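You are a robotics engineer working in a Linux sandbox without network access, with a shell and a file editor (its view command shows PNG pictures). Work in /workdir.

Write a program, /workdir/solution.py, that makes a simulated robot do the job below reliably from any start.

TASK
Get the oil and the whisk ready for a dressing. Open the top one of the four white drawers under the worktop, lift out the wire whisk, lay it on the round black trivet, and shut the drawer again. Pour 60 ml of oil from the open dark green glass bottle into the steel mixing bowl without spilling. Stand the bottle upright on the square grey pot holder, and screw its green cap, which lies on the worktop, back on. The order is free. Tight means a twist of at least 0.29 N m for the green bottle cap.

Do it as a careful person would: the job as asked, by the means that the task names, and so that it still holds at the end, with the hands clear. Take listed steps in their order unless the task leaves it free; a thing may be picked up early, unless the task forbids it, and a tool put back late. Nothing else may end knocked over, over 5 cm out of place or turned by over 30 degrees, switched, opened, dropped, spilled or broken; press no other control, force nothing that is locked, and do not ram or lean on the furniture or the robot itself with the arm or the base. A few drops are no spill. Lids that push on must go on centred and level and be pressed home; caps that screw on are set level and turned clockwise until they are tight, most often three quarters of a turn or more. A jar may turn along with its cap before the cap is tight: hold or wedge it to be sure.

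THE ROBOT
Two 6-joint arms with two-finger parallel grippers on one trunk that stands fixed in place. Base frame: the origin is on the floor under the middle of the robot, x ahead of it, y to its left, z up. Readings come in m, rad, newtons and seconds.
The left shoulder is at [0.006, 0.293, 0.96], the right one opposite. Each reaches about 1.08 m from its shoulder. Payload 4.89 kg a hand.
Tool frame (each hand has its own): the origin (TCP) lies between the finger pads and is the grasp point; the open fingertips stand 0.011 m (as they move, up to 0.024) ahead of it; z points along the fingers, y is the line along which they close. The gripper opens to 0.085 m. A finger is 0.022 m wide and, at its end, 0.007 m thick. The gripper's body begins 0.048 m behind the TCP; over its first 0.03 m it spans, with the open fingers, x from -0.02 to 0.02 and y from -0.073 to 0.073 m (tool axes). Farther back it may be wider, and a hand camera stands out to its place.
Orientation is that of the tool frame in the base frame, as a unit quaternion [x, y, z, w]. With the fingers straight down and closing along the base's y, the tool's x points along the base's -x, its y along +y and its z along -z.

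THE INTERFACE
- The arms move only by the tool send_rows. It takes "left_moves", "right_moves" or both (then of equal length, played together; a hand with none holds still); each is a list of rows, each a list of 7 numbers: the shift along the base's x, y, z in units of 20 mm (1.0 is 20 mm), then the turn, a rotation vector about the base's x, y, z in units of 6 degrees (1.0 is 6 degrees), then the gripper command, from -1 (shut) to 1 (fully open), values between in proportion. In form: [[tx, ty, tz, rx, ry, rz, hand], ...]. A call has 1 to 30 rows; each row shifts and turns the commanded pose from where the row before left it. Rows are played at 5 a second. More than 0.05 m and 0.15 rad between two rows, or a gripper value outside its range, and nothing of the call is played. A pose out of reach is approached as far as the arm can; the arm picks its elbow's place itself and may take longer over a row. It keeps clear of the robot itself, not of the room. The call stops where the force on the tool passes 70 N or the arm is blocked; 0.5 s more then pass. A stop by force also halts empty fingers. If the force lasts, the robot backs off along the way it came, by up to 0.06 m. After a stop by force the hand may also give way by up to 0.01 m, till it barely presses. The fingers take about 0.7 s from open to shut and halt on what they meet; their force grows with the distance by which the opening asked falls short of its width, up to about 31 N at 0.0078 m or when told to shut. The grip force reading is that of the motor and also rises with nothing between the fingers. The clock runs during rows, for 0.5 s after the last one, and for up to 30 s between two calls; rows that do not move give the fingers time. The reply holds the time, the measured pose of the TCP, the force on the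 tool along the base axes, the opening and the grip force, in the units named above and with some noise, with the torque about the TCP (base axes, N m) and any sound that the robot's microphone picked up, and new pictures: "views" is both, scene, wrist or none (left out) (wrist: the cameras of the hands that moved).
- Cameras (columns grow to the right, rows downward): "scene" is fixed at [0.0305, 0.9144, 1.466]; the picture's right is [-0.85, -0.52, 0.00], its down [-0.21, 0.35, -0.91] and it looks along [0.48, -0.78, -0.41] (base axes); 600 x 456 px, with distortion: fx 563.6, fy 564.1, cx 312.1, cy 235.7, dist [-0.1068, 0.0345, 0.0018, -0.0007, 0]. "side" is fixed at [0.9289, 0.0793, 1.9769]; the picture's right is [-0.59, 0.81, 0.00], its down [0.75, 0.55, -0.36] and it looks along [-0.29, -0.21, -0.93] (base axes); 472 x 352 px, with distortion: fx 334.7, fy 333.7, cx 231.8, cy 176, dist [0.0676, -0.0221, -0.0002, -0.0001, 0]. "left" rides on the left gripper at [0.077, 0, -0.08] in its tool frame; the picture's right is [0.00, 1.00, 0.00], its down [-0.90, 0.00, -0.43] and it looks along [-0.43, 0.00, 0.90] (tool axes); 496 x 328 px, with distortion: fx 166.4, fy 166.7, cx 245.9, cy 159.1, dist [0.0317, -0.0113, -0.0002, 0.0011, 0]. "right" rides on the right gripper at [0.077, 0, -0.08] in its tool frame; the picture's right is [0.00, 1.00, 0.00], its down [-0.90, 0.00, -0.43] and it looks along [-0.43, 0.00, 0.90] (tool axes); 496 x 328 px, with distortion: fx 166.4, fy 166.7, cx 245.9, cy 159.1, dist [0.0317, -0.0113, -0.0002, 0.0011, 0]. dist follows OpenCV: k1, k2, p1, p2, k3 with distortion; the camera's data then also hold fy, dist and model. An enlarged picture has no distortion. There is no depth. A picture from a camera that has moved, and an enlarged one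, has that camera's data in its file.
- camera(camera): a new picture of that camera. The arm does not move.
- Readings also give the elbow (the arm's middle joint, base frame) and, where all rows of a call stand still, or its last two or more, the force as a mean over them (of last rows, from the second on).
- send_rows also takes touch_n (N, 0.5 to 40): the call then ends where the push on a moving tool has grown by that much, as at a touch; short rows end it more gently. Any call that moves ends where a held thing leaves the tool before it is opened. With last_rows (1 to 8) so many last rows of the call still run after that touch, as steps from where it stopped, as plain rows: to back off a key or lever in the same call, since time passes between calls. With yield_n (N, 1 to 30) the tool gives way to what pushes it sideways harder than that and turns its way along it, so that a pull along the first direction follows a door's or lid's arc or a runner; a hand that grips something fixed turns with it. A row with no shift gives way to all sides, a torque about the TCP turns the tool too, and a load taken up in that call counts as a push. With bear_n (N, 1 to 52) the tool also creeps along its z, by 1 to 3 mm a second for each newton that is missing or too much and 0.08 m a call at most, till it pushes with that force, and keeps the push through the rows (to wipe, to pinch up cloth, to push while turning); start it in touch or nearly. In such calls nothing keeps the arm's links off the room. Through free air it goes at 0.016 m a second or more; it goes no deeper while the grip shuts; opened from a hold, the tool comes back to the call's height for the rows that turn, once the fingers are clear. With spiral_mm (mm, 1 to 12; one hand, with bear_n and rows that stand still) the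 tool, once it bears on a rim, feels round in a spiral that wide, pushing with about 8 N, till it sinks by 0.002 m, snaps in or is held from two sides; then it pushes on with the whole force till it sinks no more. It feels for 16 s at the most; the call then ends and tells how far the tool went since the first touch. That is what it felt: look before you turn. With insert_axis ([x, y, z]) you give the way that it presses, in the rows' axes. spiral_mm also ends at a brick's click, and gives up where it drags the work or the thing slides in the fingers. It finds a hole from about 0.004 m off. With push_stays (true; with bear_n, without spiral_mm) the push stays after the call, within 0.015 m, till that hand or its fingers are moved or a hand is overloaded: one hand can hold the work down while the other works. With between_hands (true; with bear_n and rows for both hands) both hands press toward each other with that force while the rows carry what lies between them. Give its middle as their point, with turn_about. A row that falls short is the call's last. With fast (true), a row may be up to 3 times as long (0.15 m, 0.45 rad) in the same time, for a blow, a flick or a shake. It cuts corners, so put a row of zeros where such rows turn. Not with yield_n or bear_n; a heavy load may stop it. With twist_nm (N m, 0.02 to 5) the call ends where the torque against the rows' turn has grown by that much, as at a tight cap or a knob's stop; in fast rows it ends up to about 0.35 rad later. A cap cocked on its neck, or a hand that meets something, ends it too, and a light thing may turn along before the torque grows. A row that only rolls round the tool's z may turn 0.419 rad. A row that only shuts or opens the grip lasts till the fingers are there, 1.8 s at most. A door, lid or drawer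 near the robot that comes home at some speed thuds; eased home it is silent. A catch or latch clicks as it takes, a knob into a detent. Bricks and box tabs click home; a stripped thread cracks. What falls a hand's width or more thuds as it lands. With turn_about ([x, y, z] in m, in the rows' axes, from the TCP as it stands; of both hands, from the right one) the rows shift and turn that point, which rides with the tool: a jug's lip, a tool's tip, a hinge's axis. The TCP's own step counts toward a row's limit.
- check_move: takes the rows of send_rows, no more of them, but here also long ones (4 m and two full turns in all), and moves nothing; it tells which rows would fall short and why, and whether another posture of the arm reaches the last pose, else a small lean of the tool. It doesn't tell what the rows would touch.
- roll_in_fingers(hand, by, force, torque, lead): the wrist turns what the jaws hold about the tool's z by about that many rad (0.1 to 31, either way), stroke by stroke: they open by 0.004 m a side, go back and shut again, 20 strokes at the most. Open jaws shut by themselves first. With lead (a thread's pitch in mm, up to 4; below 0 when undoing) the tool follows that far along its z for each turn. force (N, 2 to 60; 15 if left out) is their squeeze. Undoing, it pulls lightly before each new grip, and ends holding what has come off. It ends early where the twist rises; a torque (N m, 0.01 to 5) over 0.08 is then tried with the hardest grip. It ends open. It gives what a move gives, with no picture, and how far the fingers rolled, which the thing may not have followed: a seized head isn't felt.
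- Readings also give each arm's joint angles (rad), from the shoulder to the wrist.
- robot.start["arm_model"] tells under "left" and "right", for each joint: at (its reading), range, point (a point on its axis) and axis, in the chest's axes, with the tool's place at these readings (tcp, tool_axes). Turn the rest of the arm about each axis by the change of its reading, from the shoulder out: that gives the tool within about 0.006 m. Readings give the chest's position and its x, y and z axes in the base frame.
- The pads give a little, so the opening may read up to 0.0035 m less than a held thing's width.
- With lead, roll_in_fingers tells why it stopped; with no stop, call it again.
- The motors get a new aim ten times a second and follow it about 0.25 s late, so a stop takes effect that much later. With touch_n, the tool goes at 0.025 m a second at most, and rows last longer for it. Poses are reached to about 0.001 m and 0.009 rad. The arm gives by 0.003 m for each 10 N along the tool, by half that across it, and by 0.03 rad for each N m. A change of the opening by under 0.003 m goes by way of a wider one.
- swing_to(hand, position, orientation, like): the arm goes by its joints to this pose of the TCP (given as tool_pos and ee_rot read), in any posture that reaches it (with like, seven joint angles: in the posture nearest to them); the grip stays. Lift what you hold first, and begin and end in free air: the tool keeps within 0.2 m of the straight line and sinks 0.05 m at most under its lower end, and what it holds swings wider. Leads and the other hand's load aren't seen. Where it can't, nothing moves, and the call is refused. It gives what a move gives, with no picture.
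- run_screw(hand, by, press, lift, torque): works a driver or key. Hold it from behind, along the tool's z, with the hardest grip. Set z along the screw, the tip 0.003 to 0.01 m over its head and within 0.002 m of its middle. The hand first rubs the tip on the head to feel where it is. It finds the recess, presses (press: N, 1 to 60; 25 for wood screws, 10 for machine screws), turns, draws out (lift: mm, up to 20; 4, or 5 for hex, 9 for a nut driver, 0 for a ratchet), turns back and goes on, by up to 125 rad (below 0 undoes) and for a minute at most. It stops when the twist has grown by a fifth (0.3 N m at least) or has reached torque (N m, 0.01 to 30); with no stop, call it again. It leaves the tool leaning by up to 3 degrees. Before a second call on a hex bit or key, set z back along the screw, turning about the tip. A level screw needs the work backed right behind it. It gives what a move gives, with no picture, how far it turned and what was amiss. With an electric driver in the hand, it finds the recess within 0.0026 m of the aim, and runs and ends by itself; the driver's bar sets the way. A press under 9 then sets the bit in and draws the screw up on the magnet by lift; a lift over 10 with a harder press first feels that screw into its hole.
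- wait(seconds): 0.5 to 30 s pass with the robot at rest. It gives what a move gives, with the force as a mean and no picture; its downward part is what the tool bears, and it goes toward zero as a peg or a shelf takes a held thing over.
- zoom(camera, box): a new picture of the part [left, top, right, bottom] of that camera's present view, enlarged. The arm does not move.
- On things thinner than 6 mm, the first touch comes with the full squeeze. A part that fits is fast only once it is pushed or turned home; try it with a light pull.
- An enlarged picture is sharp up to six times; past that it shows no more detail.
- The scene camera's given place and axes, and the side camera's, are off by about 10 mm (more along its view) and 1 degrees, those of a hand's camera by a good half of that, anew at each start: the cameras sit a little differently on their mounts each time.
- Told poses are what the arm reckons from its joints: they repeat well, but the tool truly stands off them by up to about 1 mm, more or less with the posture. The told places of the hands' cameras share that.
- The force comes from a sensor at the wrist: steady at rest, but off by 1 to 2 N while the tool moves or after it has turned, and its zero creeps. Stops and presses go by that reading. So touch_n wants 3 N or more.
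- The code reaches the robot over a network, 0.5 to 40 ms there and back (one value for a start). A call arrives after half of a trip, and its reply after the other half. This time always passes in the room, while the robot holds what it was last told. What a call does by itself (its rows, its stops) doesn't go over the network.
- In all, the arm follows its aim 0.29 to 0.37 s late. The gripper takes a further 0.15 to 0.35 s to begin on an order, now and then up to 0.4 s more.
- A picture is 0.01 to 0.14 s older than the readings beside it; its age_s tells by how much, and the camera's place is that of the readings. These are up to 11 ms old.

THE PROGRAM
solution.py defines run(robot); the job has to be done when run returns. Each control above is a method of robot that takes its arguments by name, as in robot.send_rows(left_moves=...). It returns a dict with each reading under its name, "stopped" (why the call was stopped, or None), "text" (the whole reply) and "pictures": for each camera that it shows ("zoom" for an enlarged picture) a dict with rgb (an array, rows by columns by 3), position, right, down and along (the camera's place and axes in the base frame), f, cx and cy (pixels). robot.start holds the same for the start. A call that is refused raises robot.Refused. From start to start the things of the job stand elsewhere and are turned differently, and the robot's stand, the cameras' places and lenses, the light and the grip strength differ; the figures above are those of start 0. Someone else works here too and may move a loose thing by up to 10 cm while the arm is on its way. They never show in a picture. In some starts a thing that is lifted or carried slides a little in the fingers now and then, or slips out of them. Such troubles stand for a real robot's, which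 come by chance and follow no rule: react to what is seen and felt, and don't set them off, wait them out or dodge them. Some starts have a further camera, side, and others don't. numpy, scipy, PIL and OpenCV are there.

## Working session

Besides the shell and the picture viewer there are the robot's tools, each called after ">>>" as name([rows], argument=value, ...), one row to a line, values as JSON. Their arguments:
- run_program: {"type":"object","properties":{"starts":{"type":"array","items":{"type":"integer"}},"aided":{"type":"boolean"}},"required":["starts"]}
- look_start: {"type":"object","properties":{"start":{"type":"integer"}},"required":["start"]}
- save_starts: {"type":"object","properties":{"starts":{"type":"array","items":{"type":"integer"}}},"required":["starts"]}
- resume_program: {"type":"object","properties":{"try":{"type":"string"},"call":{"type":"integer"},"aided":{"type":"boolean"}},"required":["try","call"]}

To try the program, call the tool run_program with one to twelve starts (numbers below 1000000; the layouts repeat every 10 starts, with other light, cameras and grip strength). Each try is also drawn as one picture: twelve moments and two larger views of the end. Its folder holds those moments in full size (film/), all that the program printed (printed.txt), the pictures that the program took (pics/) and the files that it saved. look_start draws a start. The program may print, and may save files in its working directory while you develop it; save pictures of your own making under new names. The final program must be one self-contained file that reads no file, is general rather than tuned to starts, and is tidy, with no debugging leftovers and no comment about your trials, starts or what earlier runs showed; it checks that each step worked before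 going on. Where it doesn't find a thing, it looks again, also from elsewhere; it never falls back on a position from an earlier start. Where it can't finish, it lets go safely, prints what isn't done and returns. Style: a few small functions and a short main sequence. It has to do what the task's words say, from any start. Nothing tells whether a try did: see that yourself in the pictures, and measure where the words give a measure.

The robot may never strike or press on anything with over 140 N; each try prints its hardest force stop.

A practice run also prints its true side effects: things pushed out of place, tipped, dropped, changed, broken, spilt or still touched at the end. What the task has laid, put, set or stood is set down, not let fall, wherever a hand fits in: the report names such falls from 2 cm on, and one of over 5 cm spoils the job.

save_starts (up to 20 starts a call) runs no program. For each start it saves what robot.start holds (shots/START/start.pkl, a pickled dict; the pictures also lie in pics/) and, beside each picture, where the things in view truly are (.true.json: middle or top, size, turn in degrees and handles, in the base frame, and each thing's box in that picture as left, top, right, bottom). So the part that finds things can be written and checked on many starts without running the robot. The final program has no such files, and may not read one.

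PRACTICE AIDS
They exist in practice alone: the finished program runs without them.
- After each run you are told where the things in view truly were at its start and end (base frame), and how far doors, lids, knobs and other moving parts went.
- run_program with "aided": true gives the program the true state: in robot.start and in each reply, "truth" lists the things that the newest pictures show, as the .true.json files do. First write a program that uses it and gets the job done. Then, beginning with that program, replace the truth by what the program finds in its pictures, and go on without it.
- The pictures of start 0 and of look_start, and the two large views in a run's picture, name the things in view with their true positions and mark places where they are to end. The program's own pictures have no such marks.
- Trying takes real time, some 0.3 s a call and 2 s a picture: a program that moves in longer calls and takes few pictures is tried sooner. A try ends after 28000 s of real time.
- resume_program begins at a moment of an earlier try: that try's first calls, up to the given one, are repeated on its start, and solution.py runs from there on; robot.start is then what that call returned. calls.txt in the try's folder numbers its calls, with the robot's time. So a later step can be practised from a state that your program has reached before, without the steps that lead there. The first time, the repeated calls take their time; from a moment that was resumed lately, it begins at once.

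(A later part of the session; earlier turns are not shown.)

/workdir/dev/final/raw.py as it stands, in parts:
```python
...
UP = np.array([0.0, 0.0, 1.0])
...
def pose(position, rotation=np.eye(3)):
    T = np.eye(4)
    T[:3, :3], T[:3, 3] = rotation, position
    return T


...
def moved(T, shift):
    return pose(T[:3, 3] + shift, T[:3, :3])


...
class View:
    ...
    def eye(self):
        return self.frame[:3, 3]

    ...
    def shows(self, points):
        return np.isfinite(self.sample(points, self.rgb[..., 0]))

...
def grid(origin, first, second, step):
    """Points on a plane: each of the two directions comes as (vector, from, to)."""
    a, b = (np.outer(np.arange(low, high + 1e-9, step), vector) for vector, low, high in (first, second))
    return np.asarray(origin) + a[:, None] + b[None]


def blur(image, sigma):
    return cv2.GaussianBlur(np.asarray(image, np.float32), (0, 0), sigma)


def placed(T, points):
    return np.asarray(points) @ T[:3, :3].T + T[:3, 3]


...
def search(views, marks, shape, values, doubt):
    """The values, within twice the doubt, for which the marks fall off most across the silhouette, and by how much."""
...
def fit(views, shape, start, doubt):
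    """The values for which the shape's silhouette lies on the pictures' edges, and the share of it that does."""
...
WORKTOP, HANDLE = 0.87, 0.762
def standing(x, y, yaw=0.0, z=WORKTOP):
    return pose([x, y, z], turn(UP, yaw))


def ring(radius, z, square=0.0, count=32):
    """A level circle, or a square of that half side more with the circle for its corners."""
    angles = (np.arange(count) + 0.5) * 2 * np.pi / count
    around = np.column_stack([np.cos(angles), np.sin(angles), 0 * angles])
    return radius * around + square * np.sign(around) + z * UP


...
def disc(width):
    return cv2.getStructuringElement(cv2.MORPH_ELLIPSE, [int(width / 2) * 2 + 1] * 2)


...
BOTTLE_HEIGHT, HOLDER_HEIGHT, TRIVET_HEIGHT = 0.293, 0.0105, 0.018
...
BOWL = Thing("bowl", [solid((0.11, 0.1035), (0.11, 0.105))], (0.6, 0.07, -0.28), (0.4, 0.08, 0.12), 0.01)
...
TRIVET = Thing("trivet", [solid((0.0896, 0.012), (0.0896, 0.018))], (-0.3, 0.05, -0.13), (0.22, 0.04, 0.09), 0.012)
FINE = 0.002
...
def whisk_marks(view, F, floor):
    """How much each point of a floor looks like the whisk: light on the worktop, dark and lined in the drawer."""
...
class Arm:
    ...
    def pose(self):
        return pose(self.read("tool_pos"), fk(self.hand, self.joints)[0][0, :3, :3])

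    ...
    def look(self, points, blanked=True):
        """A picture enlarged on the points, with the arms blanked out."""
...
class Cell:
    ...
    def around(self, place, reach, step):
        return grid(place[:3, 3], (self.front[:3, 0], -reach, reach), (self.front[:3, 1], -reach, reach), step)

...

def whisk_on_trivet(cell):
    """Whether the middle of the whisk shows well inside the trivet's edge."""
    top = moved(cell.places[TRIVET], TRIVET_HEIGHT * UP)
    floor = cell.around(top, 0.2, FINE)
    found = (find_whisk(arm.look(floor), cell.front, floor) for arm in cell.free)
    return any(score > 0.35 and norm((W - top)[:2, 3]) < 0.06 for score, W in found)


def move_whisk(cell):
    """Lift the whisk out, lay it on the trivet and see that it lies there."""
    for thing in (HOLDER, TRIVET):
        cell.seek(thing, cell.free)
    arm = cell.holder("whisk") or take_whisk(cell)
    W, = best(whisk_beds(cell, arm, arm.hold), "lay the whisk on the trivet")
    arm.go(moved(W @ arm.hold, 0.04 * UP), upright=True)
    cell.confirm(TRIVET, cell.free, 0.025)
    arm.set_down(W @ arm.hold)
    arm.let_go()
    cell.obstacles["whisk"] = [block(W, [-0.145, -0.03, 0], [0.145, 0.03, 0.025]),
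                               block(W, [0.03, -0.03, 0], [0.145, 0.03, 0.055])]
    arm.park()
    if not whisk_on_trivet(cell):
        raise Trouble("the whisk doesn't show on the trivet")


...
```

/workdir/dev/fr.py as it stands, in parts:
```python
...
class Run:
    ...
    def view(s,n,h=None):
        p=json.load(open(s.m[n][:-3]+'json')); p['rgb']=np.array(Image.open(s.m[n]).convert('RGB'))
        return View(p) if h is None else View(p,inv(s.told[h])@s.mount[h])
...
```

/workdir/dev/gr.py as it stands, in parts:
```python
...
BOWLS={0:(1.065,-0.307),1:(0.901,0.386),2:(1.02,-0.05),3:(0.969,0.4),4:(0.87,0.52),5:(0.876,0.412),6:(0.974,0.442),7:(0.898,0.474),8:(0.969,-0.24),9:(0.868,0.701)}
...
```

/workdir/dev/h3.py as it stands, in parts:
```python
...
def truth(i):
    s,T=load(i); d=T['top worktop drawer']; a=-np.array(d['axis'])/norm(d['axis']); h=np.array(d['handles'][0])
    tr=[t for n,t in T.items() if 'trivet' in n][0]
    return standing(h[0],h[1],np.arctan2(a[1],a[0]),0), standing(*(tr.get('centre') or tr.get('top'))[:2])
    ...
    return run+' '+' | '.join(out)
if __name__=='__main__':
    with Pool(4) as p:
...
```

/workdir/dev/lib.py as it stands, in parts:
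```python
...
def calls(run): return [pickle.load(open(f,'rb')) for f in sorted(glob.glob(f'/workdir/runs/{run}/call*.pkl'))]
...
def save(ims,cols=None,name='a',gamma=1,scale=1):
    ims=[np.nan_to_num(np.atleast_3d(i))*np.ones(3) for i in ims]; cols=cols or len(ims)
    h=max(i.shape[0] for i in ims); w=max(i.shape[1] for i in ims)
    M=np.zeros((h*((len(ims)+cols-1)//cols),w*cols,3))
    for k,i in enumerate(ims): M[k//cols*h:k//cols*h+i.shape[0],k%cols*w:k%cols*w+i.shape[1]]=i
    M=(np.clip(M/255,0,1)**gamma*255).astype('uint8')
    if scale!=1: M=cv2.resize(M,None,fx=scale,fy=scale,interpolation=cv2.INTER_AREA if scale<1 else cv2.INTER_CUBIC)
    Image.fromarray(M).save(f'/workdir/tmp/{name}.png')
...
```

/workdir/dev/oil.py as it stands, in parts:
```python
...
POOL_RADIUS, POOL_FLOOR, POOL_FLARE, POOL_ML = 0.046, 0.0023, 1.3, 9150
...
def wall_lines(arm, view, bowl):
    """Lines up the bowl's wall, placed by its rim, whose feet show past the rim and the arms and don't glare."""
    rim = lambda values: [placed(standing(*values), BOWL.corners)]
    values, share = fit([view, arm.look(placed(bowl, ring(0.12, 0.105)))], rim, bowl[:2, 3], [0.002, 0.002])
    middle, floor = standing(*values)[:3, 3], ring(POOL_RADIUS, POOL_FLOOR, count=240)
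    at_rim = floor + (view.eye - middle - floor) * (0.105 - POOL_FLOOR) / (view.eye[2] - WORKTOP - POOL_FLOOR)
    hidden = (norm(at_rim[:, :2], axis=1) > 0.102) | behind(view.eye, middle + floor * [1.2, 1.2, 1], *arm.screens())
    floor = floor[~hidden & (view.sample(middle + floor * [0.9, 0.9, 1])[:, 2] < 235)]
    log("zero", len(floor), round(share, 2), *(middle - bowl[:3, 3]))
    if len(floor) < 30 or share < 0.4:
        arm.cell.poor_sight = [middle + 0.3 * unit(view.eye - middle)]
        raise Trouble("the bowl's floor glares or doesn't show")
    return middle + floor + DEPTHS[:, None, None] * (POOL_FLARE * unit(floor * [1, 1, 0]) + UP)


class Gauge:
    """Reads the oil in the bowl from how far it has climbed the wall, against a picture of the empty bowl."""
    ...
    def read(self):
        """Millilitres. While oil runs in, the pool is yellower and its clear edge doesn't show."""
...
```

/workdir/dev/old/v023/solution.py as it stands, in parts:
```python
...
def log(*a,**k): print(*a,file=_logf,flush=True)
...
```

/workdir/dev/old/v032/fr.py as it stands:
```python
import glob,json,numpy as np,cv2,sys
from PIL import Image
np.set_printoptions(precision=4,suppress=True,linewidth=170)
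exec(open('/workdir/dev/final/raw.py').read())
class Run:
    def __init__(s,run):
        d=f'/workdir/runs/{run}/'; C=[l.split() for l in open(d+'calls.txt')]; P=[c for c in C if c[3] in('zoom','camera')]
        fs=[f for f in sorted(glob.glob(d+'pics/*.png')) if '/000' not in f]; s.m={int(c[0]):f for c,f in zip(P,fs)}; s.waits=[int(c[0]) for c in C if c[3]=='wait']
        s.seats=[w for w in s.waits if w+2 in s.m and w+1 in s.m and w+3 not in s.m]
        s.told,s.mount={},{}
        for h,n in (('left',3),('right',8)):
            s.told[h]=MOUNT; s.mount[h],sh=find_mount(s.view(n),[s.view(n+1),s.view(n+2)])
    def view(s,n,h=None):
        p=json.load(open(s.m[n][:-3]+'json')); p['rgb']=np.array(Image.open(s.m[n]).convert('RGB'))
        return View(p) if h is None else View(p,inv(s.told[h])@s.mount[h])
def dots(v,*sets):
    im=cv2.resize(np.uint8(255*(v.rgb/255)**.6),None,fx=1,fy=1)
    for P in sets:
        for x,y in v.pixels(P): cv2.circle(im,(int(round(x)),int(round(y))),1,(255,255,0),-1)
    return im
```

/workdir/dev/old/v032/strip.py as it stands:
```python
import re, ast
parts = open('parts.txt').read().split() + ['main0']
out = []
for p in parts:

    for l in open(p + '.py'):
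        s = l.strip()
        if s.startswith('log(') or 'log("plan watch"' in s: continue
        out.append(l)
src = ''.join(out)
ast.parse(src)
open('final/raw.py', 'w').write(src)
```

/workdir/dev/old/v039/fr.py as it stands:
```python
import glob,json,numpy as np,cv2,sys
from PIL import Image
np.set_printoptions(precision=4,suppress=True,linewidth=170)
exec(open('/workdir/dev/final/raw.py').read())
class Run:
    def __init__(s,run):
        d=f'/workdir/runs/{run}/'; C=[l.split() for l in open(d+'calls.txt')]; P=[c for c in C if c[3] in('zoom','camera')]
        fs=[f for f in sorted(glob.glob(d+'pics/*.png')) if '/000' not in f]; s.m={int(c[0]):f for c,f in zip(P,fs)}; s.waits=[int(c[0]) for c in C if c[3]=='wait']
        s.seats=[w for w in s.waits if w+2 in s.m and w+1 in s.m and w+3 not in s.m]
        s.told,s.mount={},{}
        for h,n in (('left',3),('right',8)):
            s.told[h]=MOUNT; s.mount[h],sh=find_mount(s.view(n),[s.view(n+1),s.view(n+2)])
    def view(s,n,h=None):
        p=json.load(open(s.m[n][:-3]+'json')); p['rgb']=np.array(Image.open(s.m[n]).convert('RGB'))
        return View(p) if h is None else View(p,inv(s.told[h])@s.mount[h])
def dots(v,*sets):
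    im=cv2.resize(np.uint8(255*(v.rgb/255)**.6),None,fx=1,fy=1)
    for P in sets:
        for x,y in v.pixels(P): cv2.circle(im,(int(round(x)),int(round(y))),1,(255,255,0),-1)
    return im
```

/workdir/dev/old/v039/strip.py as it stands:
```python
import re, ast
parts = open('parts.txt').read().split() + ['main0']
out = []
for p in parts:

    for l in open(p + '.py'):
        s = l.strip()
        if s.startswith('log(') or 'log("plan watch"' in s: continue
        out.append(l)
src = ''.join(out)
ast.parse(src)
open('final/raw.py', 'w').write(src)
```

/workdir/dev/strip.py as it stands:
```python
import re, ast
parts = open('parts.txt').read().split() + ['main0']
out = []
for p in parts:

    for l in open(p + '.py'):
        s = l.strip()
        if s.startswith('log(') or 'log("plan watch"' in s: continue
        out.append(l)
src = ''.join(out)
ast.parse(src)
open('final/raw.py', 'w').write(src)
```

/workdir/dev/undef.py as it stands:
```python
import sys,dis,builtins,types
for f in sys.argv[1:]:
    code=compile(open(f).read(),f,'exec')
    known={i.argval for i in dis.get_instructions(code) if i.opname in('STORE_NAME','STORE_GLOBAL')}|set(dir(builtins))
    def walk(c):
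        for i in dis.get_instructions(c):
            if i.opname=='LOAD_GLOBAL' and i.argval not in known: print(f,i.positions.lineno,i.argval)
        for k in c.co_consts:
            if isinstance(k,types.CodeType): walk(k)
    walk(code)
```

View /tmp/s.png

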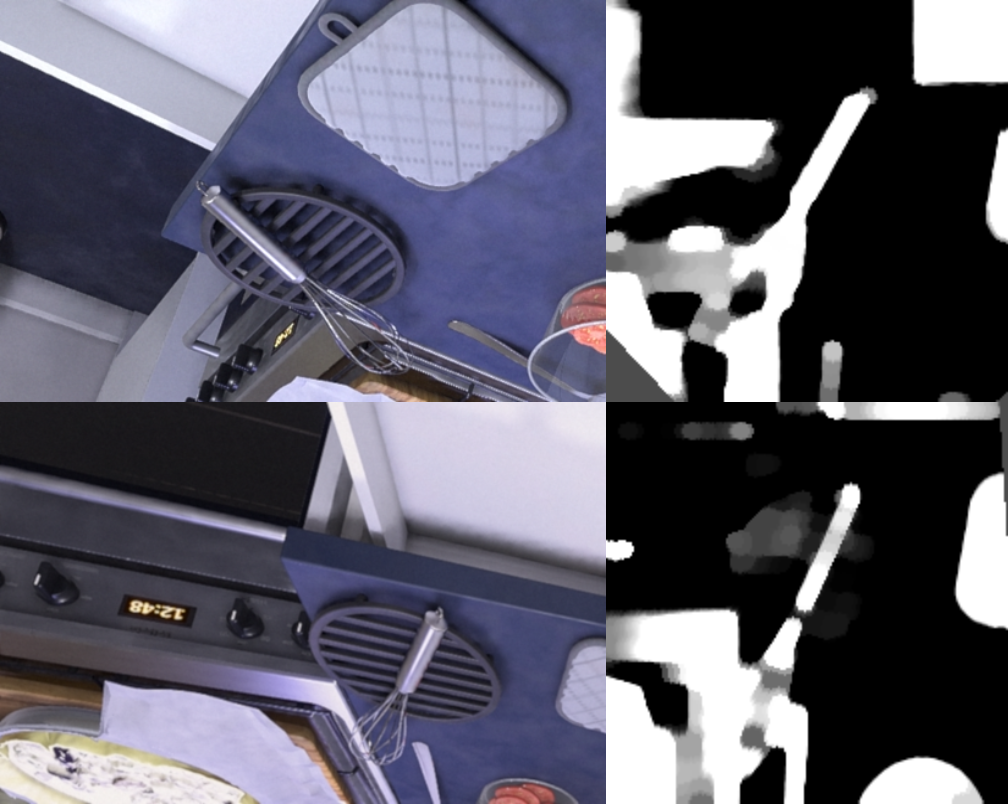

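```bash
cd /workdir/runs; for r in 041_start190 041_start193 041_start194 041_start197; do echo $r; awk '$1>9 && $1<95{printf "%s%s ", $1, substr($4,1,1)}' $r/calls.txt; echo; done
```

```text
041_start190
10z 11c 12c 13z 14s 15s 16z 17z 18z 19z 20z 21z 22z 23z 24z 25z 26z 27z 28z 29z 30z 31z 32z 33z 34z 35z 36z 37z 38s 39s 40s 41s 42s 43s 44s 45s 46s 47z 48z 49z 50z 51s 52z 53s 54s 55s 56s 57s 58s 59s 60z 61s 62s 63s 64s 65s 66z 67s 68s 69s 70s 71s 72s 73s 74s 75s 76s 77z 78z 79z 80z 81z 82z 83s 84z 85c 86s 87z 88c 89s 90s 91s 92z 93s 94z 
041_start193
10z 11c 12c 13z 14s 15s 16z 17z 18z 19z 20z 21z 22z 23z 24z 25z 26z 27z 28z 29z 30z 31z 32z 33z 34z 35z 36s 37s 38s 39s 40s 41s 42s 43s 44s 45z 46z 47z 48z 49s 50z 51s 52s 53s 54s 55s 56s 57s 58s 59z 60s 61s 62s 63s 64s 65z 66s 67s 68s 69s 70s 71s 72s 73s 74s 75s 76z 77z 78z 79z 80z 81z 82s 83c 84z 85s 86s 87s 88z 89s 90z 91s 92s 93z 94s 
041_start194
10z 11c 12c 13z 14s 15s 16z 17z 18z 19z 20z 21z 22z 23z 24z 25z 26z 27z 28z 29z 30z 31z 32z 33z 34z 35z 36s 37s 38s 39s 40s 41s 42s 43s 44s 45z 46z 47z 48z 49s 50z 51s 52s 53s 54s 55s 56s 57s 58z 59s 60s 61s 62s 63s 64z 65s 66s 67s 68s 69s 70s 71s 72s 73s 74s 75z 76z 77z 78z 79z 80z 81s 82c 83z 84s 85c 86z 87s 88s 89s 90z 91s 92z 93s 94z 
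041_start197
10z 11c 12c 13z 14s 15s 16z 17z 18z 19z 20z 21z 22z 23z 24z 25z 26z 27z 28z 29z 30z 31z 32z 33z 34z 35z 36z 37z 38s 39s 40s 41s 42s 43s 44s 45s 46s 47z 48z 49z 50z 51z 52z 53z 54z 55s 56z 57s 58s 59s 60s 61s 62s 63s 64s 65z 66z 67z 68s 69s 70s 71s 72s 73z 74s 75s 76s 77s 78s 79s 80s 81s 82s 83s 84z 85z 86z 87z 88z 89z 90s 91c 92z 93s 94z 
```

```bash
cd /workdir/dev; cat > h4.py <<'E'
from h3 import *
def one(dd):
  try:
    run=dd.split('/')[-1]; r=Run(run); F,T=truth(int(run[-1])); 
    C=[l.split() for l in open(dd+'/calls.txt')]; S=''.join(c[3][0] for c in C); n0=int(C[0][0])
    import re
    ms=[m for m in re.finditer(r'(?<=z)s{4,6}(z{1,2})s{7,}z',S) if 55<m.start(1)<100]
    pos=[m.start(1)+n0 for m in ms][-1:]
    out=[]
    for n in [3,8,13]+pos:
        v=r.view(n); h='left' if v.eye[1]>0 else 'right'; v=r.view(n,h)
        top=moved(T,TRIVET_HEIGHT*UP); floor=grid(top[:3,3],(F[:3,0],-.045,.045),(F[:3,1],-.045,.045),FINE)
        if not v.shows(floor).all(): continue
        out.append('%s%d%s %.3f'%('POS' if n in pos else '',n,h[0],np.mean(whisk_marks(v,F,floor)>0.3)))
    return run+' '+' | '.join(out)
  except Exception as e: return dd+repr(e)
if __name__=='__main__':
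    with Pool(2) as p:
        for l in p.imap(one,sorted(sum([glob.glob('/workdir/runs/%s_*'%k) for k in ('041','039','032','027')],[]))): print(l)
E
time python3 h4.py 2>&1 | tail -50
```

```text
027_start160 3l 0.000 | 8r 0.000 | 13l 0.000 | POS68l 0.474
027_start161 3l 0.000 | 8r 0.000 | 13r 0.000 | POS68l 0.228
027_start162 3l 0.000 | 8r 0.000 | 13r 0.000 | POS72l 0.479
027_start163 3l 0.000 | 8r 0.000 | 13r 0.000 | POS65l 0.332
027_start164 3l 0.000 | 8r 0.000 | 13r 0.000 | POS70l 0.159
027_start165 3l 0.000 | 8r 0.000 | 13r 0.000 | POS66l 0.310
027_start166 3l 0.000 | 8r 0.000 | 13r 0.000 | POS65l 0.317
027_start167 3l 0.000 | 8r 0.000 | 13r 0.000 | POS64l 0.277
027_start168 3l 0.000 | 8r 0.000 | 13l 0.000 | POS82l 0.343
027_start169 3l 0.000 | 8r 0.000 | 13r 0.000 | POS68l 0.192
032_start170 3l 0.000 | 8r 0.000 | 13l 0.000 | POS68l 0.534
032_start171 3l 0.000 | 8r 0.000 | 13r 0.000 | POS68l 0.245
032_start172 3l 0.000 | 8r 0.000 | 13r 0.000 | POS74l 0.252
032_start173 3l 0.000 | 8r 0.000 | 13r 0.000 | POS67l 0.298
032_start174 3l 0.000 | 8r 0.000 | 13r 0.000 | POS70l 0.108
032_start175 3l 0.000 | 8r 0.000 | 13r 0.000 | POS72l 0.316
032_start176 3l 0.000 | 8r 0.000 | 13r 0.000 | POS86l 0.154
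032_start177 3l 0.000 | 8r 0.000 | 13r 0.000 | POS68l 0.280
032_start178 3l 0.000 | 8r 0.000 | 13l 0.000 | POS83l 0.290
032_start179 3l 0.000 | 8r 0.000 | 13r 0.000 | POS68l 0.123
039_start180 3l 0.000 | 8r 0.000 | 13l 0.000 | POS73l 0.542
039_start181 3l 0.000 | 8r 0.000 | 13r 0.000 | POS66l 0.220
039_start182 3l 0.000 | 8r 0.000 | 13r 0.000 | POS74l 0.240
039_start183 3l 0.000 | 8r 0.000 | 13r 0.000 | POS69l 0.341
039_start184 3l 0.000 | 8r 0.000 | 13r 0.000 | POS64l 0.173
039_start185 3l 0.000 | 8r 0.000 | 13r 0.000 | POS64l 0.293
039_start186 3l 0.000 | 8r 0.000 | 13r 0.000 | POS71l 0.162
039_start187 3l 0.000 | 8r 0.000 | 13r 0.000 | POS66l 0.252
039_start188 3l 0.000 | 8r 0.000 | 13l 0.000 | POS67l 0.281
039_start189 3l 0.000 | 8r 0.000 | 13r 0.000 | POS64l 0.117
041_start190 3l 0.000 | 8r 0.000 | 13l 0.000 | POS66l 0.470
041_start191 3l 0.000 | 8r 0.000 | 13r 0.000 | POS83l 0.229
041_start192 3l 0.000 | 8r 0.000 | 13r 0.000 | POS74l 0.265
041_start193 3l 0.000 | 8r 0.000 | 13r 0.000 | POS65l 0.340
041_start194 3l 0.000 | 8r 0.000 | 13r 0.000 | POS64l 0.181
041_start195 3l 0.000 | 8r 0.000 | 13r 0.000 | POS64l 0.290
041_start196 3l 0.000 | 8r 0.000 | 13r 0.000
041_start197 3l 0.000 | 8r 0.000 | 13r 0.000 | POS73l 0.320
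041_start198 3l 0.000 | 8r 0.000 | 13l 0.000 | POS79l 0.272
041_start199 3l 0.000 | 8r 0.000 | 13r 0.000 | POS64l 0.192
real	0m12.615s
user	0m22.405s
sys	0m1.116s
```

```bash
cd /workdir/dev; python3 - <<'E'
s=open('drawer.py').read()
a=s.index('def whisk_on_trivet'); b=s.index('def move_whisk')
s=s[:a]+'''def whisk_on_trivet(cell):
    """Whether the whisk's steel shows across the middle of the black trivet."""
    top = moved(cell.places[TRIVET], TRIVET_HEIGHT * UP)
    views = (arm.look(cell.around(top, 0.2, 0.1)) for arm in cell.free)
    return any(np.mean(whisk_marks(view, cell.front, cell.around(top, 0.045, FINE)) > 0.3) > 0.05 for view in views)


'''+s[b:]
open('drawer.py','w').write(s)
s=open('oil.py').read()
old=s[s.index('    rim = lambda values'):s.index('    middle, floor = standing')]
new='''    rim = lambda values: [placed(pose(values), BOWL.corners)]
    whole, doubt = arm.look(placed(bowl, ring(0.12, 0.105))), [0.004] * 3
    middle, share = fit([whole], rim, search([whole], [whole.light], rim, bowl[:3, 3], doubt)[0], doubt)
'''
s=s.replace(old,new).replace('    middle, floor = standing(*values)[:3, 3], ring(POOL_RADIUS, POOL_FLOOR, count=240)','    floor = ring(POOL_RADIUS, POOL_FLOOR, count=240)')
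s=s.replace('(view.eye[2] - WORKTOP - POOL_FLOOR)','(view.eye[2] - middle[2] - POOL_FLOOR)')
open('oil.py','w').write(s)
E
grep -n "def wall_lines" -A18 oil.py; grep -n "^def pose" -A6 kin.py; python3 strip.py; awk 'length>120' final/raw.py; python3 undef.py final/raw.py; cat > h5.py <<'E'
from gt import *
R=[]
for dd in sorted(glob.glob('/workdir/runs/04[01]_*')):
    run=dd.split('/')[-1]
    if run.endswith('57'): continue
    r=Run(run); C=[l.split() for l in open(dd+'/calls.txt')]
    w=[int(c[0]) for c in C if c[3]=='wait' and all(int(c[0])+k in r.m for k in(1,2,3)) and int(c[0])>20][0]; n=w-2
    while n-1 not in r.m and n-2 in r.m: n-=2
    zero=n-4; h='left' if run[-1] in '08' else 'right'; true=BOWLS[int(run[-1])]
    v=r.view(zero+1,h); v0=r.view(zero,h)
    v.rgb[cv2.dilate(cv2.morphologyEx(np.uint8((blur(v.rgb[...,2],2)<0.85*blur(v.rgb[...,1],2))&(v.rgb[...,1]<70)),cv2.MORPH_OPEN,disc(9)),disc(31))>0]=np.nan
    o=[]
    for off in ([0,0],[.004,0],[-.004,0],[0,.004],[0,-.004]):
        q=[v0,v,r.view(w-2,h),r.view(w-4,h)]+[r.view(w+k,h) for k in (1,2,3)]
        arm=types.SimpleNamespace(look=lambda *a,**k:q.pop(0),screens=lambda:(np.array([[9.,9,9]]),np.array([.001])),cell=types.SimpleNamespace())
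        g=Gauge(arm,standing(*np.add(true,off))); x=[g.read() for _ in range(5)]; o.append(np.median(x[2:]))
    print(run[-3:],np.round(o,1),open(dd+'/printed.txt').read()[-16:].strip())
E
python3 h5.py
```

```text
156:def wall_lines(arm, view, bowl):
157-    """Lines up the bowl's wall, placed by its rim, whose feet show past the rim and the arms and don't glare."""
158-    rim = lambda values: [placed(pose(values), BOWL.corners)]
159-    whole, doubt = arm.look(placed(bowl, ring(0.12, 0.105))), [0.004] * 3
160-    middle, share = fit([whole], rim, search([whole], [whole.light], rim, bowl[:3, 3], doubt)[0], doubt)
161-    floor = ring(POOL_RADIUS, POOL_FLOOR, count=240)
162-    at_rim = floor + (view.eye - middle - floor) * (0.105 - POOL_FLOOR) / (view.eye[2] - middle[2] - POOL_FLOOR)
163-    hidden = (norm(at_rim[:, :2], axis=1) > 0.102) | behind(view.eye, middle + floor * [1.2, 1.2, 1], *arm.screens())
164-    floor = floor[~hidden & (view.sample(middle + floor * [0.9, 0.9, 1])[:, 2] < 235)]
165-    log("zero", len(floor), round(share, 2), *(middle - bowl[:3, 3]))
166-    if len(floor) < 30 or share < 0.4:
167-        arm.cell.poor_sight = [middle + 0.3 * unit(view.eye - middle)]
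168-        raise Trouble("the bowl's floor glares or doesn't show")
169-    return middle + floor + DEPTHS[:, None, None] * (POOL_FLARE * unit(floor * [1, 1, 0]) + UP)
170-
171-
172-class Gauge:
173-    """Reads the oil in the bowl from how far it has climbed the wall, against a picture of the empty bowl."""
174-
50:def pose(position, rotation=np.eye(3)):
51-    T = np.eye(4)
52-    T[:3, :3], T[:3, 3] = rotation, position
53-    return T
54-
55-
56-def yaw_of(T):
t44 [59.5 59.5 59.5 59.5 59.5] gauge 60.4
t45 [61.3 61.3 61.3 61.3 61.3] gauge 58.6
t56 [62.2 62.2 62.2 62.2 62.2] gauge 63.1
190 [63.1 63.1 63.1 63.1 63.1] t 64 ml of oil.
191 [58.6 58.6 58.6 58.6 58.6] t 63 ml of oil.
192 [56.7 56.7 56.7 56.7 56.7] t 58 ml of oil.
193 [56.7 56.7 56.7 56.7 56.7] t 58 ml of oil.
194 [55.8 55.8 55.8 55.8 55.8] t 57 ml of oil.
195 [60.4 60.4 60.4 60.4 60.4] t 59 ml of oil.
196 [61.3 61.3 61.3 61.3 61.3] t 61 ml of oil.
197 [62.2 62.2 62.2 62.2 62.2] t 62 ml of oil.
198 [55.8 55.8 55.8 55.8 55.8] t 62 ml of oil.
199 [62.2 62.2 62.2 62.2 62.2] t 62 ml of oil.
```

```bash
cd /workdir/dev; cat mocks; ./mk; (time timeout 550 ./mocks 0 3) 2>&1 | tail -12; python3 strip.py; cp final/raw.py ../solution.py; mkdir -p old/v043; cp *.py parts.txt old/v043/; cp ../solution.py old/v043/; wc ../solution.py; grep -c "log(\"" ../solution.py
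```

```text
#!/bin/bash
cd /workdir/dev; export OMP_NUM_THREADS=1; seq $1 $2 | xargs -P2 -I{} sh -c 'python3 mock2.py {} 2>&1 | grep -v "^ *[~^]*$" | uniq | tail -8 | cut -c1-200 | tr "\n" "|" | sed "s/$/\n/"'
rows 21 x 0.07 0.15 clear 0.029 tilt 0 dq 0.11 cpu 0.1|Done. The bowl shows about 60 ml of oil.|1 sim 256 cpu 12|
rows 22 x 0.07 0.11 clear 0.018 tilt 0 dq 0.1 cpu 0.8|Done. The bowl shows about 60 ml of oil.|0 sim 248 cpu 13|
rows 20 x 0.08 0.15 clear 0.029 tilt 0 dq 0.1 cpu 0.1|Done. The bowl shows about 60 ml of oil.|3 sim 258 cpu 13|
rows 32 x 0.08 0.13 clear 0.029 tilt 0 dq 0.1 cpu 0.3|Done. The bowl shows about 60 ml of oil.|2 sim 292 cpu 22|

real	0m34.893s
user	1m0.556s
sys	0m0.276s
 1695 10762 84812 ../solution.py
0
```

>>> run_program(starts=[200,201,202,203,204,205,206,207,208,209])

```text
start 200: the program ran to its end; ended at 355 s after 265 calls; force stops 0; side effects: none; picture: runs/043_start200/film.png
truly, at the start (base frame, m): top worktop drawer middle [0.828, -0.329, 0.746], slid to 0.0 (shut 0.0, open 0.475); trivet middle [0.66, -0.381, 0.879], turned -46.0 degrees; olive oil bottle middle [0.932, 0.04, 1.016], turned 148.0 degrees; steel mixing bowl middle [1.065, -0.307, 0.922], turned -49.0 degrees; pot holder middle [0.814, -0.15, 0.876], turned -142.0 degrees
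truly, at the end (base frame, m): top worktop drawer middle [0.828, -0.329, 0.746], slid to 0.0 (shut 0.0, open 0.475); whisk middle [0.643, -0.38, 0.913], turned 179.0 degrees; trivet middle [0.66, -0.381, 0.879], turned -46.0 degrees; olive oil bottle middle [0.809, -0.137, 1.026], turned 89.0 degrees; steel mixing bowl middle [1.065, -0.307, 0.922], turned -49.0 degrees; pot holder middle [0.813, -0.152, 0.876], turned -142.0 degrees
truly, parts that move: top worktop drawer slides from 0 (shut) to 475 (open) mm: 0 at the start, 0 to 445.7 on the way, 0 at the end; second worktop drawer slides from 0 (shut) to 475 (open) mm: 0 at the start, 0 to 0 on the way, 0 at the end; third worktop drawer slides from 0 (shut) to 475 (open) mm: 0 at the start, 0 to 0 on the way, 0 at the end; oven temperature dial turns from 0 (shut) to 280 (open) degrees: 0 at the start, 0 to 0 on the way, 0 at the end; oven timer dial turns from 0 (shut) to 300 (open) degrees: 0 at the start, 0 to 0 on the way, 0 at the end
Done. The bowl shows about 56 ml of oil.

start 201: the program ran to its end; ended at 354 s after 270 calls; force stops 0; side effects: none; picture: runs/043_start201/film.png
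truly, at the start (base frame, m): top worktop drawer middle [0.965, 0.192, 0.746], slid to 0.0 (shut 0.0, open 0.475); trivet middle [0.96, 0.024, 0.879], turned 140.0 degrees; olive oil bottle middle [0.679, 0.435, 1.016], turned 96.0 degrees; steel mixing bowl middle [0.901, 0.386, 0.922], turned 136.0 degrees; pot holder middle [0.777, 0.151, 0.876], turned -44.0 degrees
truly, at the end (base frame, m): top worktop drawer middle [0.965, 0.192, 0.746], slid to 0.0 (shut 0.0, open 0.475); whisk middle [0.971, 0.024, 0.913], turned -10.0 degrees; trivet middle [0.96, 0.024, 0.879], turned 140.0 degrees; olive oil bottle middle [0.76, 0.136, 1.026], turned 102.0 degrees; steel mixing bowl middle [0.901, 0.386, 0.922], turned 136.0 degrees; pot holder middle [0.778, 0.151, 0.876], turned -44.0 degrees; green bottle cap middle [0.757, 0.136, 1.165], turned 78.0 degrees
truly, parts that move: top worktop drawer slides from 0 (shut) to 475 (open) mm: 0 at the start, 0 to 458.7 on the way, 0 at the end; second worktop drawer slides from 0 (shut) to 475 (open) mm: 0 at the start, 0 to 0 on the way, 0 at the end; oven temperature dial turns from 0 (shut) to 280 (open) degrees: 0 at the start, 0 to 0 on the way, 0 at the end; third worktop drawer slides from 0 (shut) to 475 (open) mm: 0 at the start, 0 to 0 on the way, 0 at the end; oven timer dial turns from 0 (shut) to 300 (open) degrees: 0 at the start, 0 to 0 on the way, 0 at the end
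Done. The bowl shows about 59 ml of oil.

start 202: the program ran to its end; ended at 439 s after 339 calls; force stops 0; side effects: none; picture: runs/043_start202/film.png
truly, at the start (base frame, m): top worktop drawer middle [0.918, -0.247, 0.746], slid to 0.0 (shut 0.0, open 0.475); trivet middle [0.799, -0.339, 0.879], turned 3.0 degrees; olive oil bottle middle [0.881, 0.206, 1.016], turned 70.0 degrees; steel mixing bowl middle [1.02, -0.05, 0.922], turned -90.0 degrees; pot holder middle [0.8, -0.13, 0.876], turned -90.0 degrees
truly, at the end (base frame, m): top worktop drawer middle [0.918, -0.247, 0.746], slid to -0.0 (shut 0.0, open 0.475); whisk middle [0.811, -0.348, 0.913], turned -40.0 degrees; trivet middle [0.799, -0.339, 0.879], turned 3.0 degrees; olive oil bottle middle [0.788, -0.136, 1.026], turned 0.0 degrees; steel mixing bowl middle [1.02, -0.05, 0.922], turned -90.0 degrees; pot holder middle [0.801, -0.131, 0.876], turned -90.0 degrees; green bottle cap middle [0.786, -0.134, 1.165], turned 19.0 degrees
truly, parts that move: top worktop drawer slides from 0 (shut) to 475 (open) mm: 0 at the start, 0 to 462.6 on the way, -0 at the end; second worktop drawer slides from 0 (shut) to 475 (open) mm: 0 at the start, 0 to 0 on the way, 0 at the end; oven temperature dial turns from 0 (shut) to 280 (open) degrees: 0 at the start, 0 to 0 on the way, 0 at the end; third worktop drawer slides from 0 (shut) to 475 (open) mm: 0 at the start, 0 to 0 on the way, 0 at the end; oven timer dial turns from 0 (shut) to 300 (open) degrees: 0 at the start, 0 to 0 on the way, 0 at the end; kitchen scale tare button slides from 0 (shut) to 2 (open) mm: -0 at the start, -0 to -0 on the way, -0 at the end
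cap_bottle: the cap slipped out of the right hand
Done. The bowl shows about 60 ml of oil.

start 203: the program ran to its end; ended at 393 s after 296 calls; force stops 0; side effects: none; picture: runs/043_start203/film.png
truly, at the start (base frame, m): top worktop drawer middle [0.93, 0.156, 0.746], slid to 0.0 (shut 0.0, open 0.475); trivet middle [0.927, -0.042, 0.879], turned 50.0 degrees; olive oil bottle middle [0.478, 0.332, 1.016], turned -53.0 degrees; steel mixing bowl middle [0.969, 0.4, 0.922], turned -46.0 degrees; pot holder middle [0.734, 0.12, 0.876], turned 45.0 degrees; green bottle cap middle [0.629, 0.219, 0.881], turned -45.0 degrees
truly, at the end (base frame, m): top worktop drawer middle [0.93, 0.156, 0.746], slid to -0.0 (shut 0.0, open 0.475); whisk middle [0.948, -0.041, 0.913], turned 0.0 degrees; trivet middle [0.927, -0.042, 0.879], turned 50.0 degrees; olive oil bottle middle [0.742, 0.108, 1.026], turned -34.0 degrees; steel mixing bowl middle [0.969, 0.4, 0.922], turned -46.0 degrees; pot holder middle [0.735, 0.121, 0.876], turned 45.0 degrees; green bottle cap middle [0.742, 0.105, 1.165], turned -14.0 degrees
truly, parts that move: top worktop drawer slides from 0 (shut) to 475 (open) mm: 0 at the start, 0 to 458.3 on the way, -0 at the end; second worktop drawer slides from 0 (shut) to 475 (open) mm: 0 at the start, 0 to 0 on the way, 0 at the end; oven temperature dial turns from 0 (shut) to 280 (open) degrees: 0 at the start, 0 to 0 on the way, 0 at the end; third worktop drawer slides from 0 (shut) to 475 (open) mm: 0 at the start, 0 to 0 on the way, 0 at the end; oven timer dial turns from 0 (shut) to 300 (open) degrees: 0 at the start, 0 to 0 on the way, 0 at the end; kitchen scale tare button slides from 0 (shut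) to 2 (open) mm: -0 at the start, -0 to -0 on the way, -0 at the end
move_whisk: the whisk slipped out of the right hand
Done. The bowl shows about 59 ml of oil.

start 204: the program ran to its end; ended at 343 s after 271 calls; force stops 0; side effects: none; picture: runs/043_start204/film.png
truly, at the start (base frame, m): top worktop drawer middle [0.895, 0.263, 0.746], slid to 0.0 (shut 0.0, open 0.475); trivet middle [0.874, 0.078, 0.879], turned -46.0 degrees; olive oil bottle middle [0.503, 0.557, 1.016], turned 28.0 degrees; steel mixing bowl middle [0.87, 0.52, 0.922], turned 45.0 degrees; pot holder middle [0.728, 0.262, 0.876], turned -45.0 degrees
truly, at the end (base frame, m): top worktop drawer middle [0.895, 0.263, 0.746], slid to 0.0 (shut 0.0, open 0.475); whisk middle [0.886, 0.073, 0.913], turned -20.0 degrees; trivet middle [0.874, 0.078, 0.879], turned -46.0 degrees; olive oil bottle middle [0.714, 0.246, 1.026], turned -3.0 degrees; steel mixing bowl middle [0.87, 0.52, 0.922], turned 45.0 degrees; pot holder middle [0.729, 0.261, 0.876], turned -45.0 degrees; green bottle cap middle [0.711, 0.246, 1.165], turned 44.0 degrees
truly, parts that move: top worktop drawer slides from 0 (shut) to 475 (open) mm: 0 at the start, 0 to 460.4 on the way, 0 at the end; second worktop drawer slides from 0 (shut) to 475 (open) mm: 0 at the start, 0 to 0 on the way, 0 at the end; oven temperature dial turns from 0 (shut) to 280 (open) degrees: 0 at the start, 0 to 0 on the way, 0 at the end; third worktop drawer slides from 0 (shut) to 475 (open) mm: 0 at the start, 0 to 0 on the way, 0 at the end; oven timer dial turns from 0 (shut) to 300 (open) degrees: 0 at the start, 0 to 0 on the way, 0 at the end; kitchen scale tare button slides from 0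 (shut) to 2 (open) mm: -0 at the start, -0 to -0 on the way, -0 at the end; dial turns from 0 (shut) to 355 (open) degrees: 0 at the start, 0 to 0 on the way, 0 at the end
Done. The bowl shows about 60 ml of oil.

start 205: the program ran to its end; ended at 376 s after 287 calls; force stops 0; side effects: none; picture: runs/043_start205/film.png
truly, at the start (base frame, m): top worktop drawer middle [0.895, 0.192, 0.746], slid to 0.0 (shut 0.0, open 0.475); trivet middle [0.928, -0.02, 0.879], turned -50.0 degrees; olive oil bottle middle [0.488, 0.374, 1.016], turned 16.0 degrees; steel mixing bowl middle [0.876, 0.413, 0.922], turned -25.0 degrees; pot holder middle [0.741, 0.129, 0.876], turned 159.0 degrees; green bottle cap middle [0.594, 0.255, 0.881], turned -45.0 degrees
truly, at the end (base frame, m): top worktop drawer middle [0.895, 0.192, 0.746], slid to -0.0 (shut 0.0, open 0.475); whisk middle [0.942, -0.016, 0.913], turned 19.0 degrees; trivet middle [0.928, -0.02, 0.879], turned -50.0 degrees; olive oil bottle middle [0.749, 0.122, 1.026], turned 7.0 degrees; steel mixing bowl middle [0.876, 0.413, 0.922], turned -25.0 degrees; pot holder middle [0.74, 0.129, 0.876], turned 159.0 degrees; green bottle cap middle [0.752, 0.121, 1.165], turned 89.0 degrees
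truly, parts that move: top worktop drawer slides from 0 (shut) to 475 (open) mm: 0 at the start, 0 to 461.3 on the way, -0 at the end; second worktop drawer slides from 0 (shut) to 475 (open) mm: 0 at the start, 0 to 0 on the way, 0 at the end; oven temperature dial turns from 0 (shut) to 280 (open) degrees: 0 at the start, 0 to 0 on the way, 0 at the end; third worktop drawer slides from 0 (shut) to 475 (open) mm: 0 at the start, 0 to 0 on the way, 0 at the end; oven timer dial turns from 0 (shut) to 300 (open) degrees: 0 at the start, 0 to 0 on the way, 0 at the end; kitchen scale tare button slides from 0 (shut) to 2 (open) mm: -0 at the start, -0 to -0 on the way, -0 at the end; dial turns from 0 (shut) to 355 (open) degrees: 0 at the start, 0 to 0 on the way, 0 at the end
Done. The bowl shows about 61 ml of oil.

start 206: the program ran to its end; ended at 337 s after 275 calls; force stops 0; side effects: none; picture: runs/043_start206/film.png
truly, at the start (base frame, m): top worktop drawer middle [0.93, 0.156, 0.746], slid to 0.0 (shut 0.0, open 0.475); trivet middle [0.972, -0.064, 0.879], turned -49.0 degrees; olive oil bottle middle [0.491, 0.42, 1.016], turned 1.0 degrees; steel mixing bowl middle [0.974, 0.441, 0.922], turned -126.0 degrees; pot holder middle [0.789, 0.093, 0.876], turned 125.0 degrees
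truly, at the end (base frame, m): top worktop drawer middle [0.93, 0.156, 0.746], slid to -0.0 (shut 0.0, open 0.475); whisk middle [0.987, -0.06, 0.913], turned 19.0 degrees; trivet middle [0.972, -0.064, 0.879], turned -49.0 degrees; olive oil bottle middle [0.8, 0.094, 1.026], turned -1.0 degrees; steel mixing bowl middle [0.974, 0.441, 0.922], turned -126.0 degrees; pot holder middle [0.787, 0.093, 0.876], turned 125.0 degrees
truly, parts that move: top worktop drawer slides from 0 (shut) to 475 (open) mm: 0 at the start, 0 to 458.4 on the way, -0 at the end; second worktop drawer slides from 0 (shut) to 475 (open) mm: 0 at the start, 0 to 0 on the way, 0 at the end; oven temperature dial turns from 0 (shut) to 280 (open) degrees: 0 at the start, 0 to 0 on the way, 0 at the end; third worktop drawer slides from 0 (shut) to 475 (open) mm: 0 at the start, 0 to 0 on the way, 0 at the end; oven timer dial turns from 0 (shut) to 300 (open) degrees: 0 at the start, 0 to 0 on the way, 0 at the end; kitchen scale tare button slides from 0 (shut) to 2 (open) mm: -0 at the start, -0 to -0 on the way, -0 at the end
Done. The bowl shows about 60 ml of oil.

start 207: the program ran to its end; ended at 413 s after 298 calls; force stops 0; side effects: none; picture: runs/043_start207/film.png
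truly, at the start (base frame, m): top worktop drawer middle [0.965, 0.262, 0.746], slid to 0.0 (shut 0.0, open 0.475); trivet middle [0.989, 0.03, 0.879], turned -130.0 degrees; olive oil bottle middle [0.725, 0.399, 1.016], turned 171.0 degrees; steel mixing bowl middle [0.898, 0.474, 0.922], turned -45.0 degrees; pot holder middle [0.842, 0.194, 0.876], turned -23.0 degrees
truly, at the end (base frame, m): top worktop drawer middle [0.965, 0.262, 0.746], slid to 0.0 (shut 0.0, open 0.475); whisk middle [0.974, 0.079, 0.911], turned 176.0 degrees; trivet middle [0.997, 0.078, 0.879], turned -131.0 degrees; olive oil bottle middle [0.838, 0.177, 1.026], turned 103.0 degrees; steel mixing bowl middle [0.898, 0.474, 0.922], turned -45.0 degrees; pot holder middle [0.844, 0.193, 0.876], turned -23.0 degrees
truly, parts that move: top worktop drawer slides from 0 (shut) to 475 (open) mm: 0 at the start, 0 to 460.3 on the way, 0 at the end; second worktop drawer slides from 0 (shut) to 475 (open) mm: 0 at the start, 0 to 0 on the way, 0 at the end; oven temperature dial turns from 0 (shut) to 280 (open) degrees: 0 at the start, 0 to 0 on the way, 0 at the end; third worktop drawer slides from 0 (shut) to 475 (open) mm: 0 at the start, 0 to 0 on the way, 0 at the end; oven timer dial turns from 0 (shut) to 300 (open) degrees: 0 at the start, 0 to 0 on the way, 0 at the end; kitchen scale tare button slides from 0 (shut) to 2 (open) mm: -0 at the start, -0 to -0 on the way, -0 at the end
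move_whisk: the whisk slipped out of the left hand
move_whisk: the whisk slipped out of the left hand
Done. The bowl shows about 57 ml of oil.

start 208: the program ran to its end; ended at 327 s after 274 calls; force stops 0; side effects: none; picture: runs/043_start208/film.png
truly, at the start (base frame, m): top worktop drawer middle [0.758, -0.258, 0.746], slid to 0.0 (shut 0.0, open 0.475); trivet middle [0.579, -0.231, 0.879], turned 162.0 degrees; olive oil bottle middle [0.957, 0.04, 1.016], turned 70.0 degrees; steel mixing bowl middle [0.969, -0.24, 0.922], turned 122.0 degrees; pot holder middle [0.756, -0.092, 0.876], turned -135.0 degrees
truly, at the end (base frame, m): top worktop drawer middle [0.758, -0.258, 0.746], slid to -0.0 (shut 0.0, open 0.475); whisk middle [0.579, -0.24, 0.913], turned -99.0 degrees; trivet middle [0.579, -0.231, 0.879], turned 162.0 degrees; olive oil bottle middle [0.746, -0.076, 1.026], turned 80.0 degrees; steel mixing bowl middle [0.969, -0.24, 0.922], turned 122.0 degrees; pot holder middle [0.756, -0.093, 0.876], turned -135.0 degrees; green bottle cap middle [0.746, -0.073, 1.165], turned -1.0 degrees
truly, parts that move: top worktop drawer slides from 0 (shut) to 475 (open) mm: 0 at the start, 0 to 341.2 on the way, -0 at the end; second worktop drawer slides from 0 (shut) to 475 (open) mm: 0 at the start, 0 to 0 on the way, 0 at the end; oven temperature dial turns from 0 (shut) to 280 (open) degrees: 0 at the start, 0 to 0 on the way, 0 at the end; third worktop drawer slides from 0 (shut) to 475 (open) mm: 0 at the start, 0 to 0 on the way, 0 at the end; oven timer dial turns from 0 (shut) to 300 (open) degrees: 0 at the start, 0 to 0 on the way, 0 at the end; kitchen scale tare button slides from 0 (shut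) to 2 (open) mm: -0 at the start, -0 to -0 on the way, -0 at the end
Done. The bowl shows about 58 ml of oil.

start 209: the program ran to its end; ended at 383 s after 289 calls; force stops 0; side effects: none; picture: runs/043_start209/film.png
truly, at the start (base frame, m): top worktop drawer middle [0.824, 0.404, 0.746], slid to 0.0 (shut 0.0, open 0.475); trivet middle [0.853, 0.168, 0.879], turned 60.0 degrees; olive oil bottle middle [0.479, 0.695, 1.016], turned -111.0 degrees; steel mixing bowl middle [0.868, 0.701, 0.922], turned -141.0 degrees; pot holder middle [0.641, 0.409, 0.876], turned -43.0 degrees
truly, at the end (base frame, m): top worktop drawer middle [0.824, 0.404, 0.746], slid to 0.0 (shut 0.0, open 0.475); whisk middle [0.844, 0.179, 0.913], turned 110.0 degrees; trivet middle [0.853, 0.168, 0.879], turned 60.0 degrees; olive oil bottle middle [0.627, 0.387, 1.026], turned 178.0 degrees; steel mixing bowl middle [0.868, 0.701, 0.922], turned -141.0 degrees; pot holder middle [0.642, 0.41, 0.876], turned -43.0 degrees; green bottle cap middle [0.624, 0.387, 1.165], turned 42.0 degrees
truly, parts that move: top worktop drawer slides from 0 (shut) to 475 (open) mm: 0 at the start, 0 to 435 on the way, 0 at the end; second worktop drawer slides from 0 (shut) to 475 (open) mm: 0 at the start, 0 to 0 on the way, 0 at the end; oven temperature dial turns from 0 (shut) to 280 (open) degrees: 0 at the start, 0 to 0 on the way, 0 at the end; third worktop drawer slides from 0 (shut) to 475 (open) mm: 0 at the start, 0 to 0 on the way, 0 at the end; oven timer dial turns from 0 (shut) to 300 (open) degrees: 0 at the start, 0 to 0 on the way, 0 at the end; kitchen scale tare button slides from 0 (shut) to 2 (open) mm: -0 at the start, -0 to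 -0 on the way, -0 at the end
shut_drawer: the drawer didn't follow
Done. The bowl shows about 62 ml of oil.
```

```bash
cd /workdir/dev; cat sheet.py; python3 - <<'E'
import glob
from PIL import Image
ims=[]
for r in ('043_start200','043_start206','043_start207','041_start190','041_start196','041_start197'):
    fs=sorted(glob.glob(f'/workdir/runs/{r}/pics/*.png'),key=lambda f:int(f.split('/')[-1].split('_')[0]))
    ims.append(Image.open(fs[-1]).convert('RGB').resize((496,328)))
S=Image.new('RGB',(496*3,328*2))
for i,m in enumerate(ims): S.paste(m,(496*(i%3),328*(i//3)))
S.save('/tmp/e.png')
E
cd ../runs; for r in 043_start207 043_start209; do echo $r; awk '$1>35 && $1<135{printf "%s%s(%d) ", $1, substr($4,1,1), $2}' $r/calls.txt; echo; done
```

```text
from fr import *
r=Run(sys.argv[1]); ks=[int(k) for k in sys.argv[3:]]; n=int(sys.argv[2]); ims=[]
for k in ks:
    im=cv2.resize(np.uint8(255*(r.view(k).rgb/255)**.7),(420,278)); cv2.putText(im,str(k),(3,16),0,.6,(255,255,0),2); ims.append(im)
ims+=[ims[0]*0]*(-len(ims)%n); Image.fromarray(np.vstack([np.hstack(ims[i:i+n]) for i in range(0,len(ims),n)])).save('/tmp/s.png')
043_start207
36z(15) 37z(16) 38s(21) 39s(23) 40s(25) 41s(31) 42s(33) 43s(35) 44s(37) 45s(40) 46s(42) 47z(42) 48z(42) 49z(43) 50z(43) 51s(46) 52z(46) 53s(51) 54s(59) 55s(61) 56s(64) 57s(66) 58s(69) 59s(73) 60s(75) 61s(76) 62s(77) 63s(78) 64z(78) 65z(78) 66z(79) 67z(79) 68s(82) 69z(82) 70s(87) 71s(96) 72s(98) 73s(101) 74s(102) 75s(106) 76s(110) 77s(112) 78s(113) 79s(114) 80s(115) 81z(115) 82z(115) 83z(116) 84z(116) 85s(119) 86z(120) 87s(124) 88s(131) 89s(133) 90s(136) 91s(138) 92s(141) 93s(146) 94z(146) 95s(150) 96s(151) 97s(153) 98s(157) 99s(158) 100z(158) 101s(163) 102s(166) 103s(167) 104s(174) 105s(175) 106s(178) 107s(180) 108s(181) 109s(186) 110s(188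) 111z(188) 112z(188) 113z(189) 114z(189) 115z(189) 116z(189) 117s(193) 118c(194) 119z(194) 120s(198) 121s(200) 122s(202) 123z(202) 124s(203) 125z(203) 126s(206) 127z(206) 128s(211) 129z(211) 130s(217) 131z(217) 132z(217) 133z(217) 134s(219) 
043_start209
36s(21) 37s(24) 38s(26) 39s(32) 40s(33) 41s(35) 42s(36) 43s(41) 44s(43) 45z(43) 46z(43) 47z(43) 48z(43) 49s(46) 50z(46) 51s(49) 52s(56) 53s(58) 54s(61) 55s(63) 56s(66) 57s(70) 58z(70) 59s(74) 60s(75) 61s(77) 62s(81) 63s(82) 64z(82) 65s(87) 66s(90) 67s(91) 68s(98) 69s(99) 70s(102) 71s(104) 72s(105) 73s(110) 74s(112) 75s(113) 76s(114) 77s(115) 78s(116) 79s(123) 80s(126) 81s(127) 82s(128) 83s(131) 84s(132) 85s(134) 86s(139) 87s(141) 88z(141) 89z(141) 90z(142) 91z(142) 92z(142) 93z(142) 94s(148) 95c(148) 96z(148) 97s(150) 98c(150) 99z(150) 100s(155) 101s(156) 102s(158) 103z(158) 104s(160) 105z(160) 106s(167) 107z(167) 108s(172) 109z(172) 110s(177) 111z(177) 112z(178) 113z(178) 114s(180) 115s(180) 116z(180) 117s(181) 118z(181) 119s(182) 120z(182) 121s(183) 122z(183) 123s(184) 124z(184) 125s(185) 126z(185) 127s(185) 128z(185) 129s(187) 130z(187) 131s(188) 132z(188) 133s(189) 134z(189) 
```

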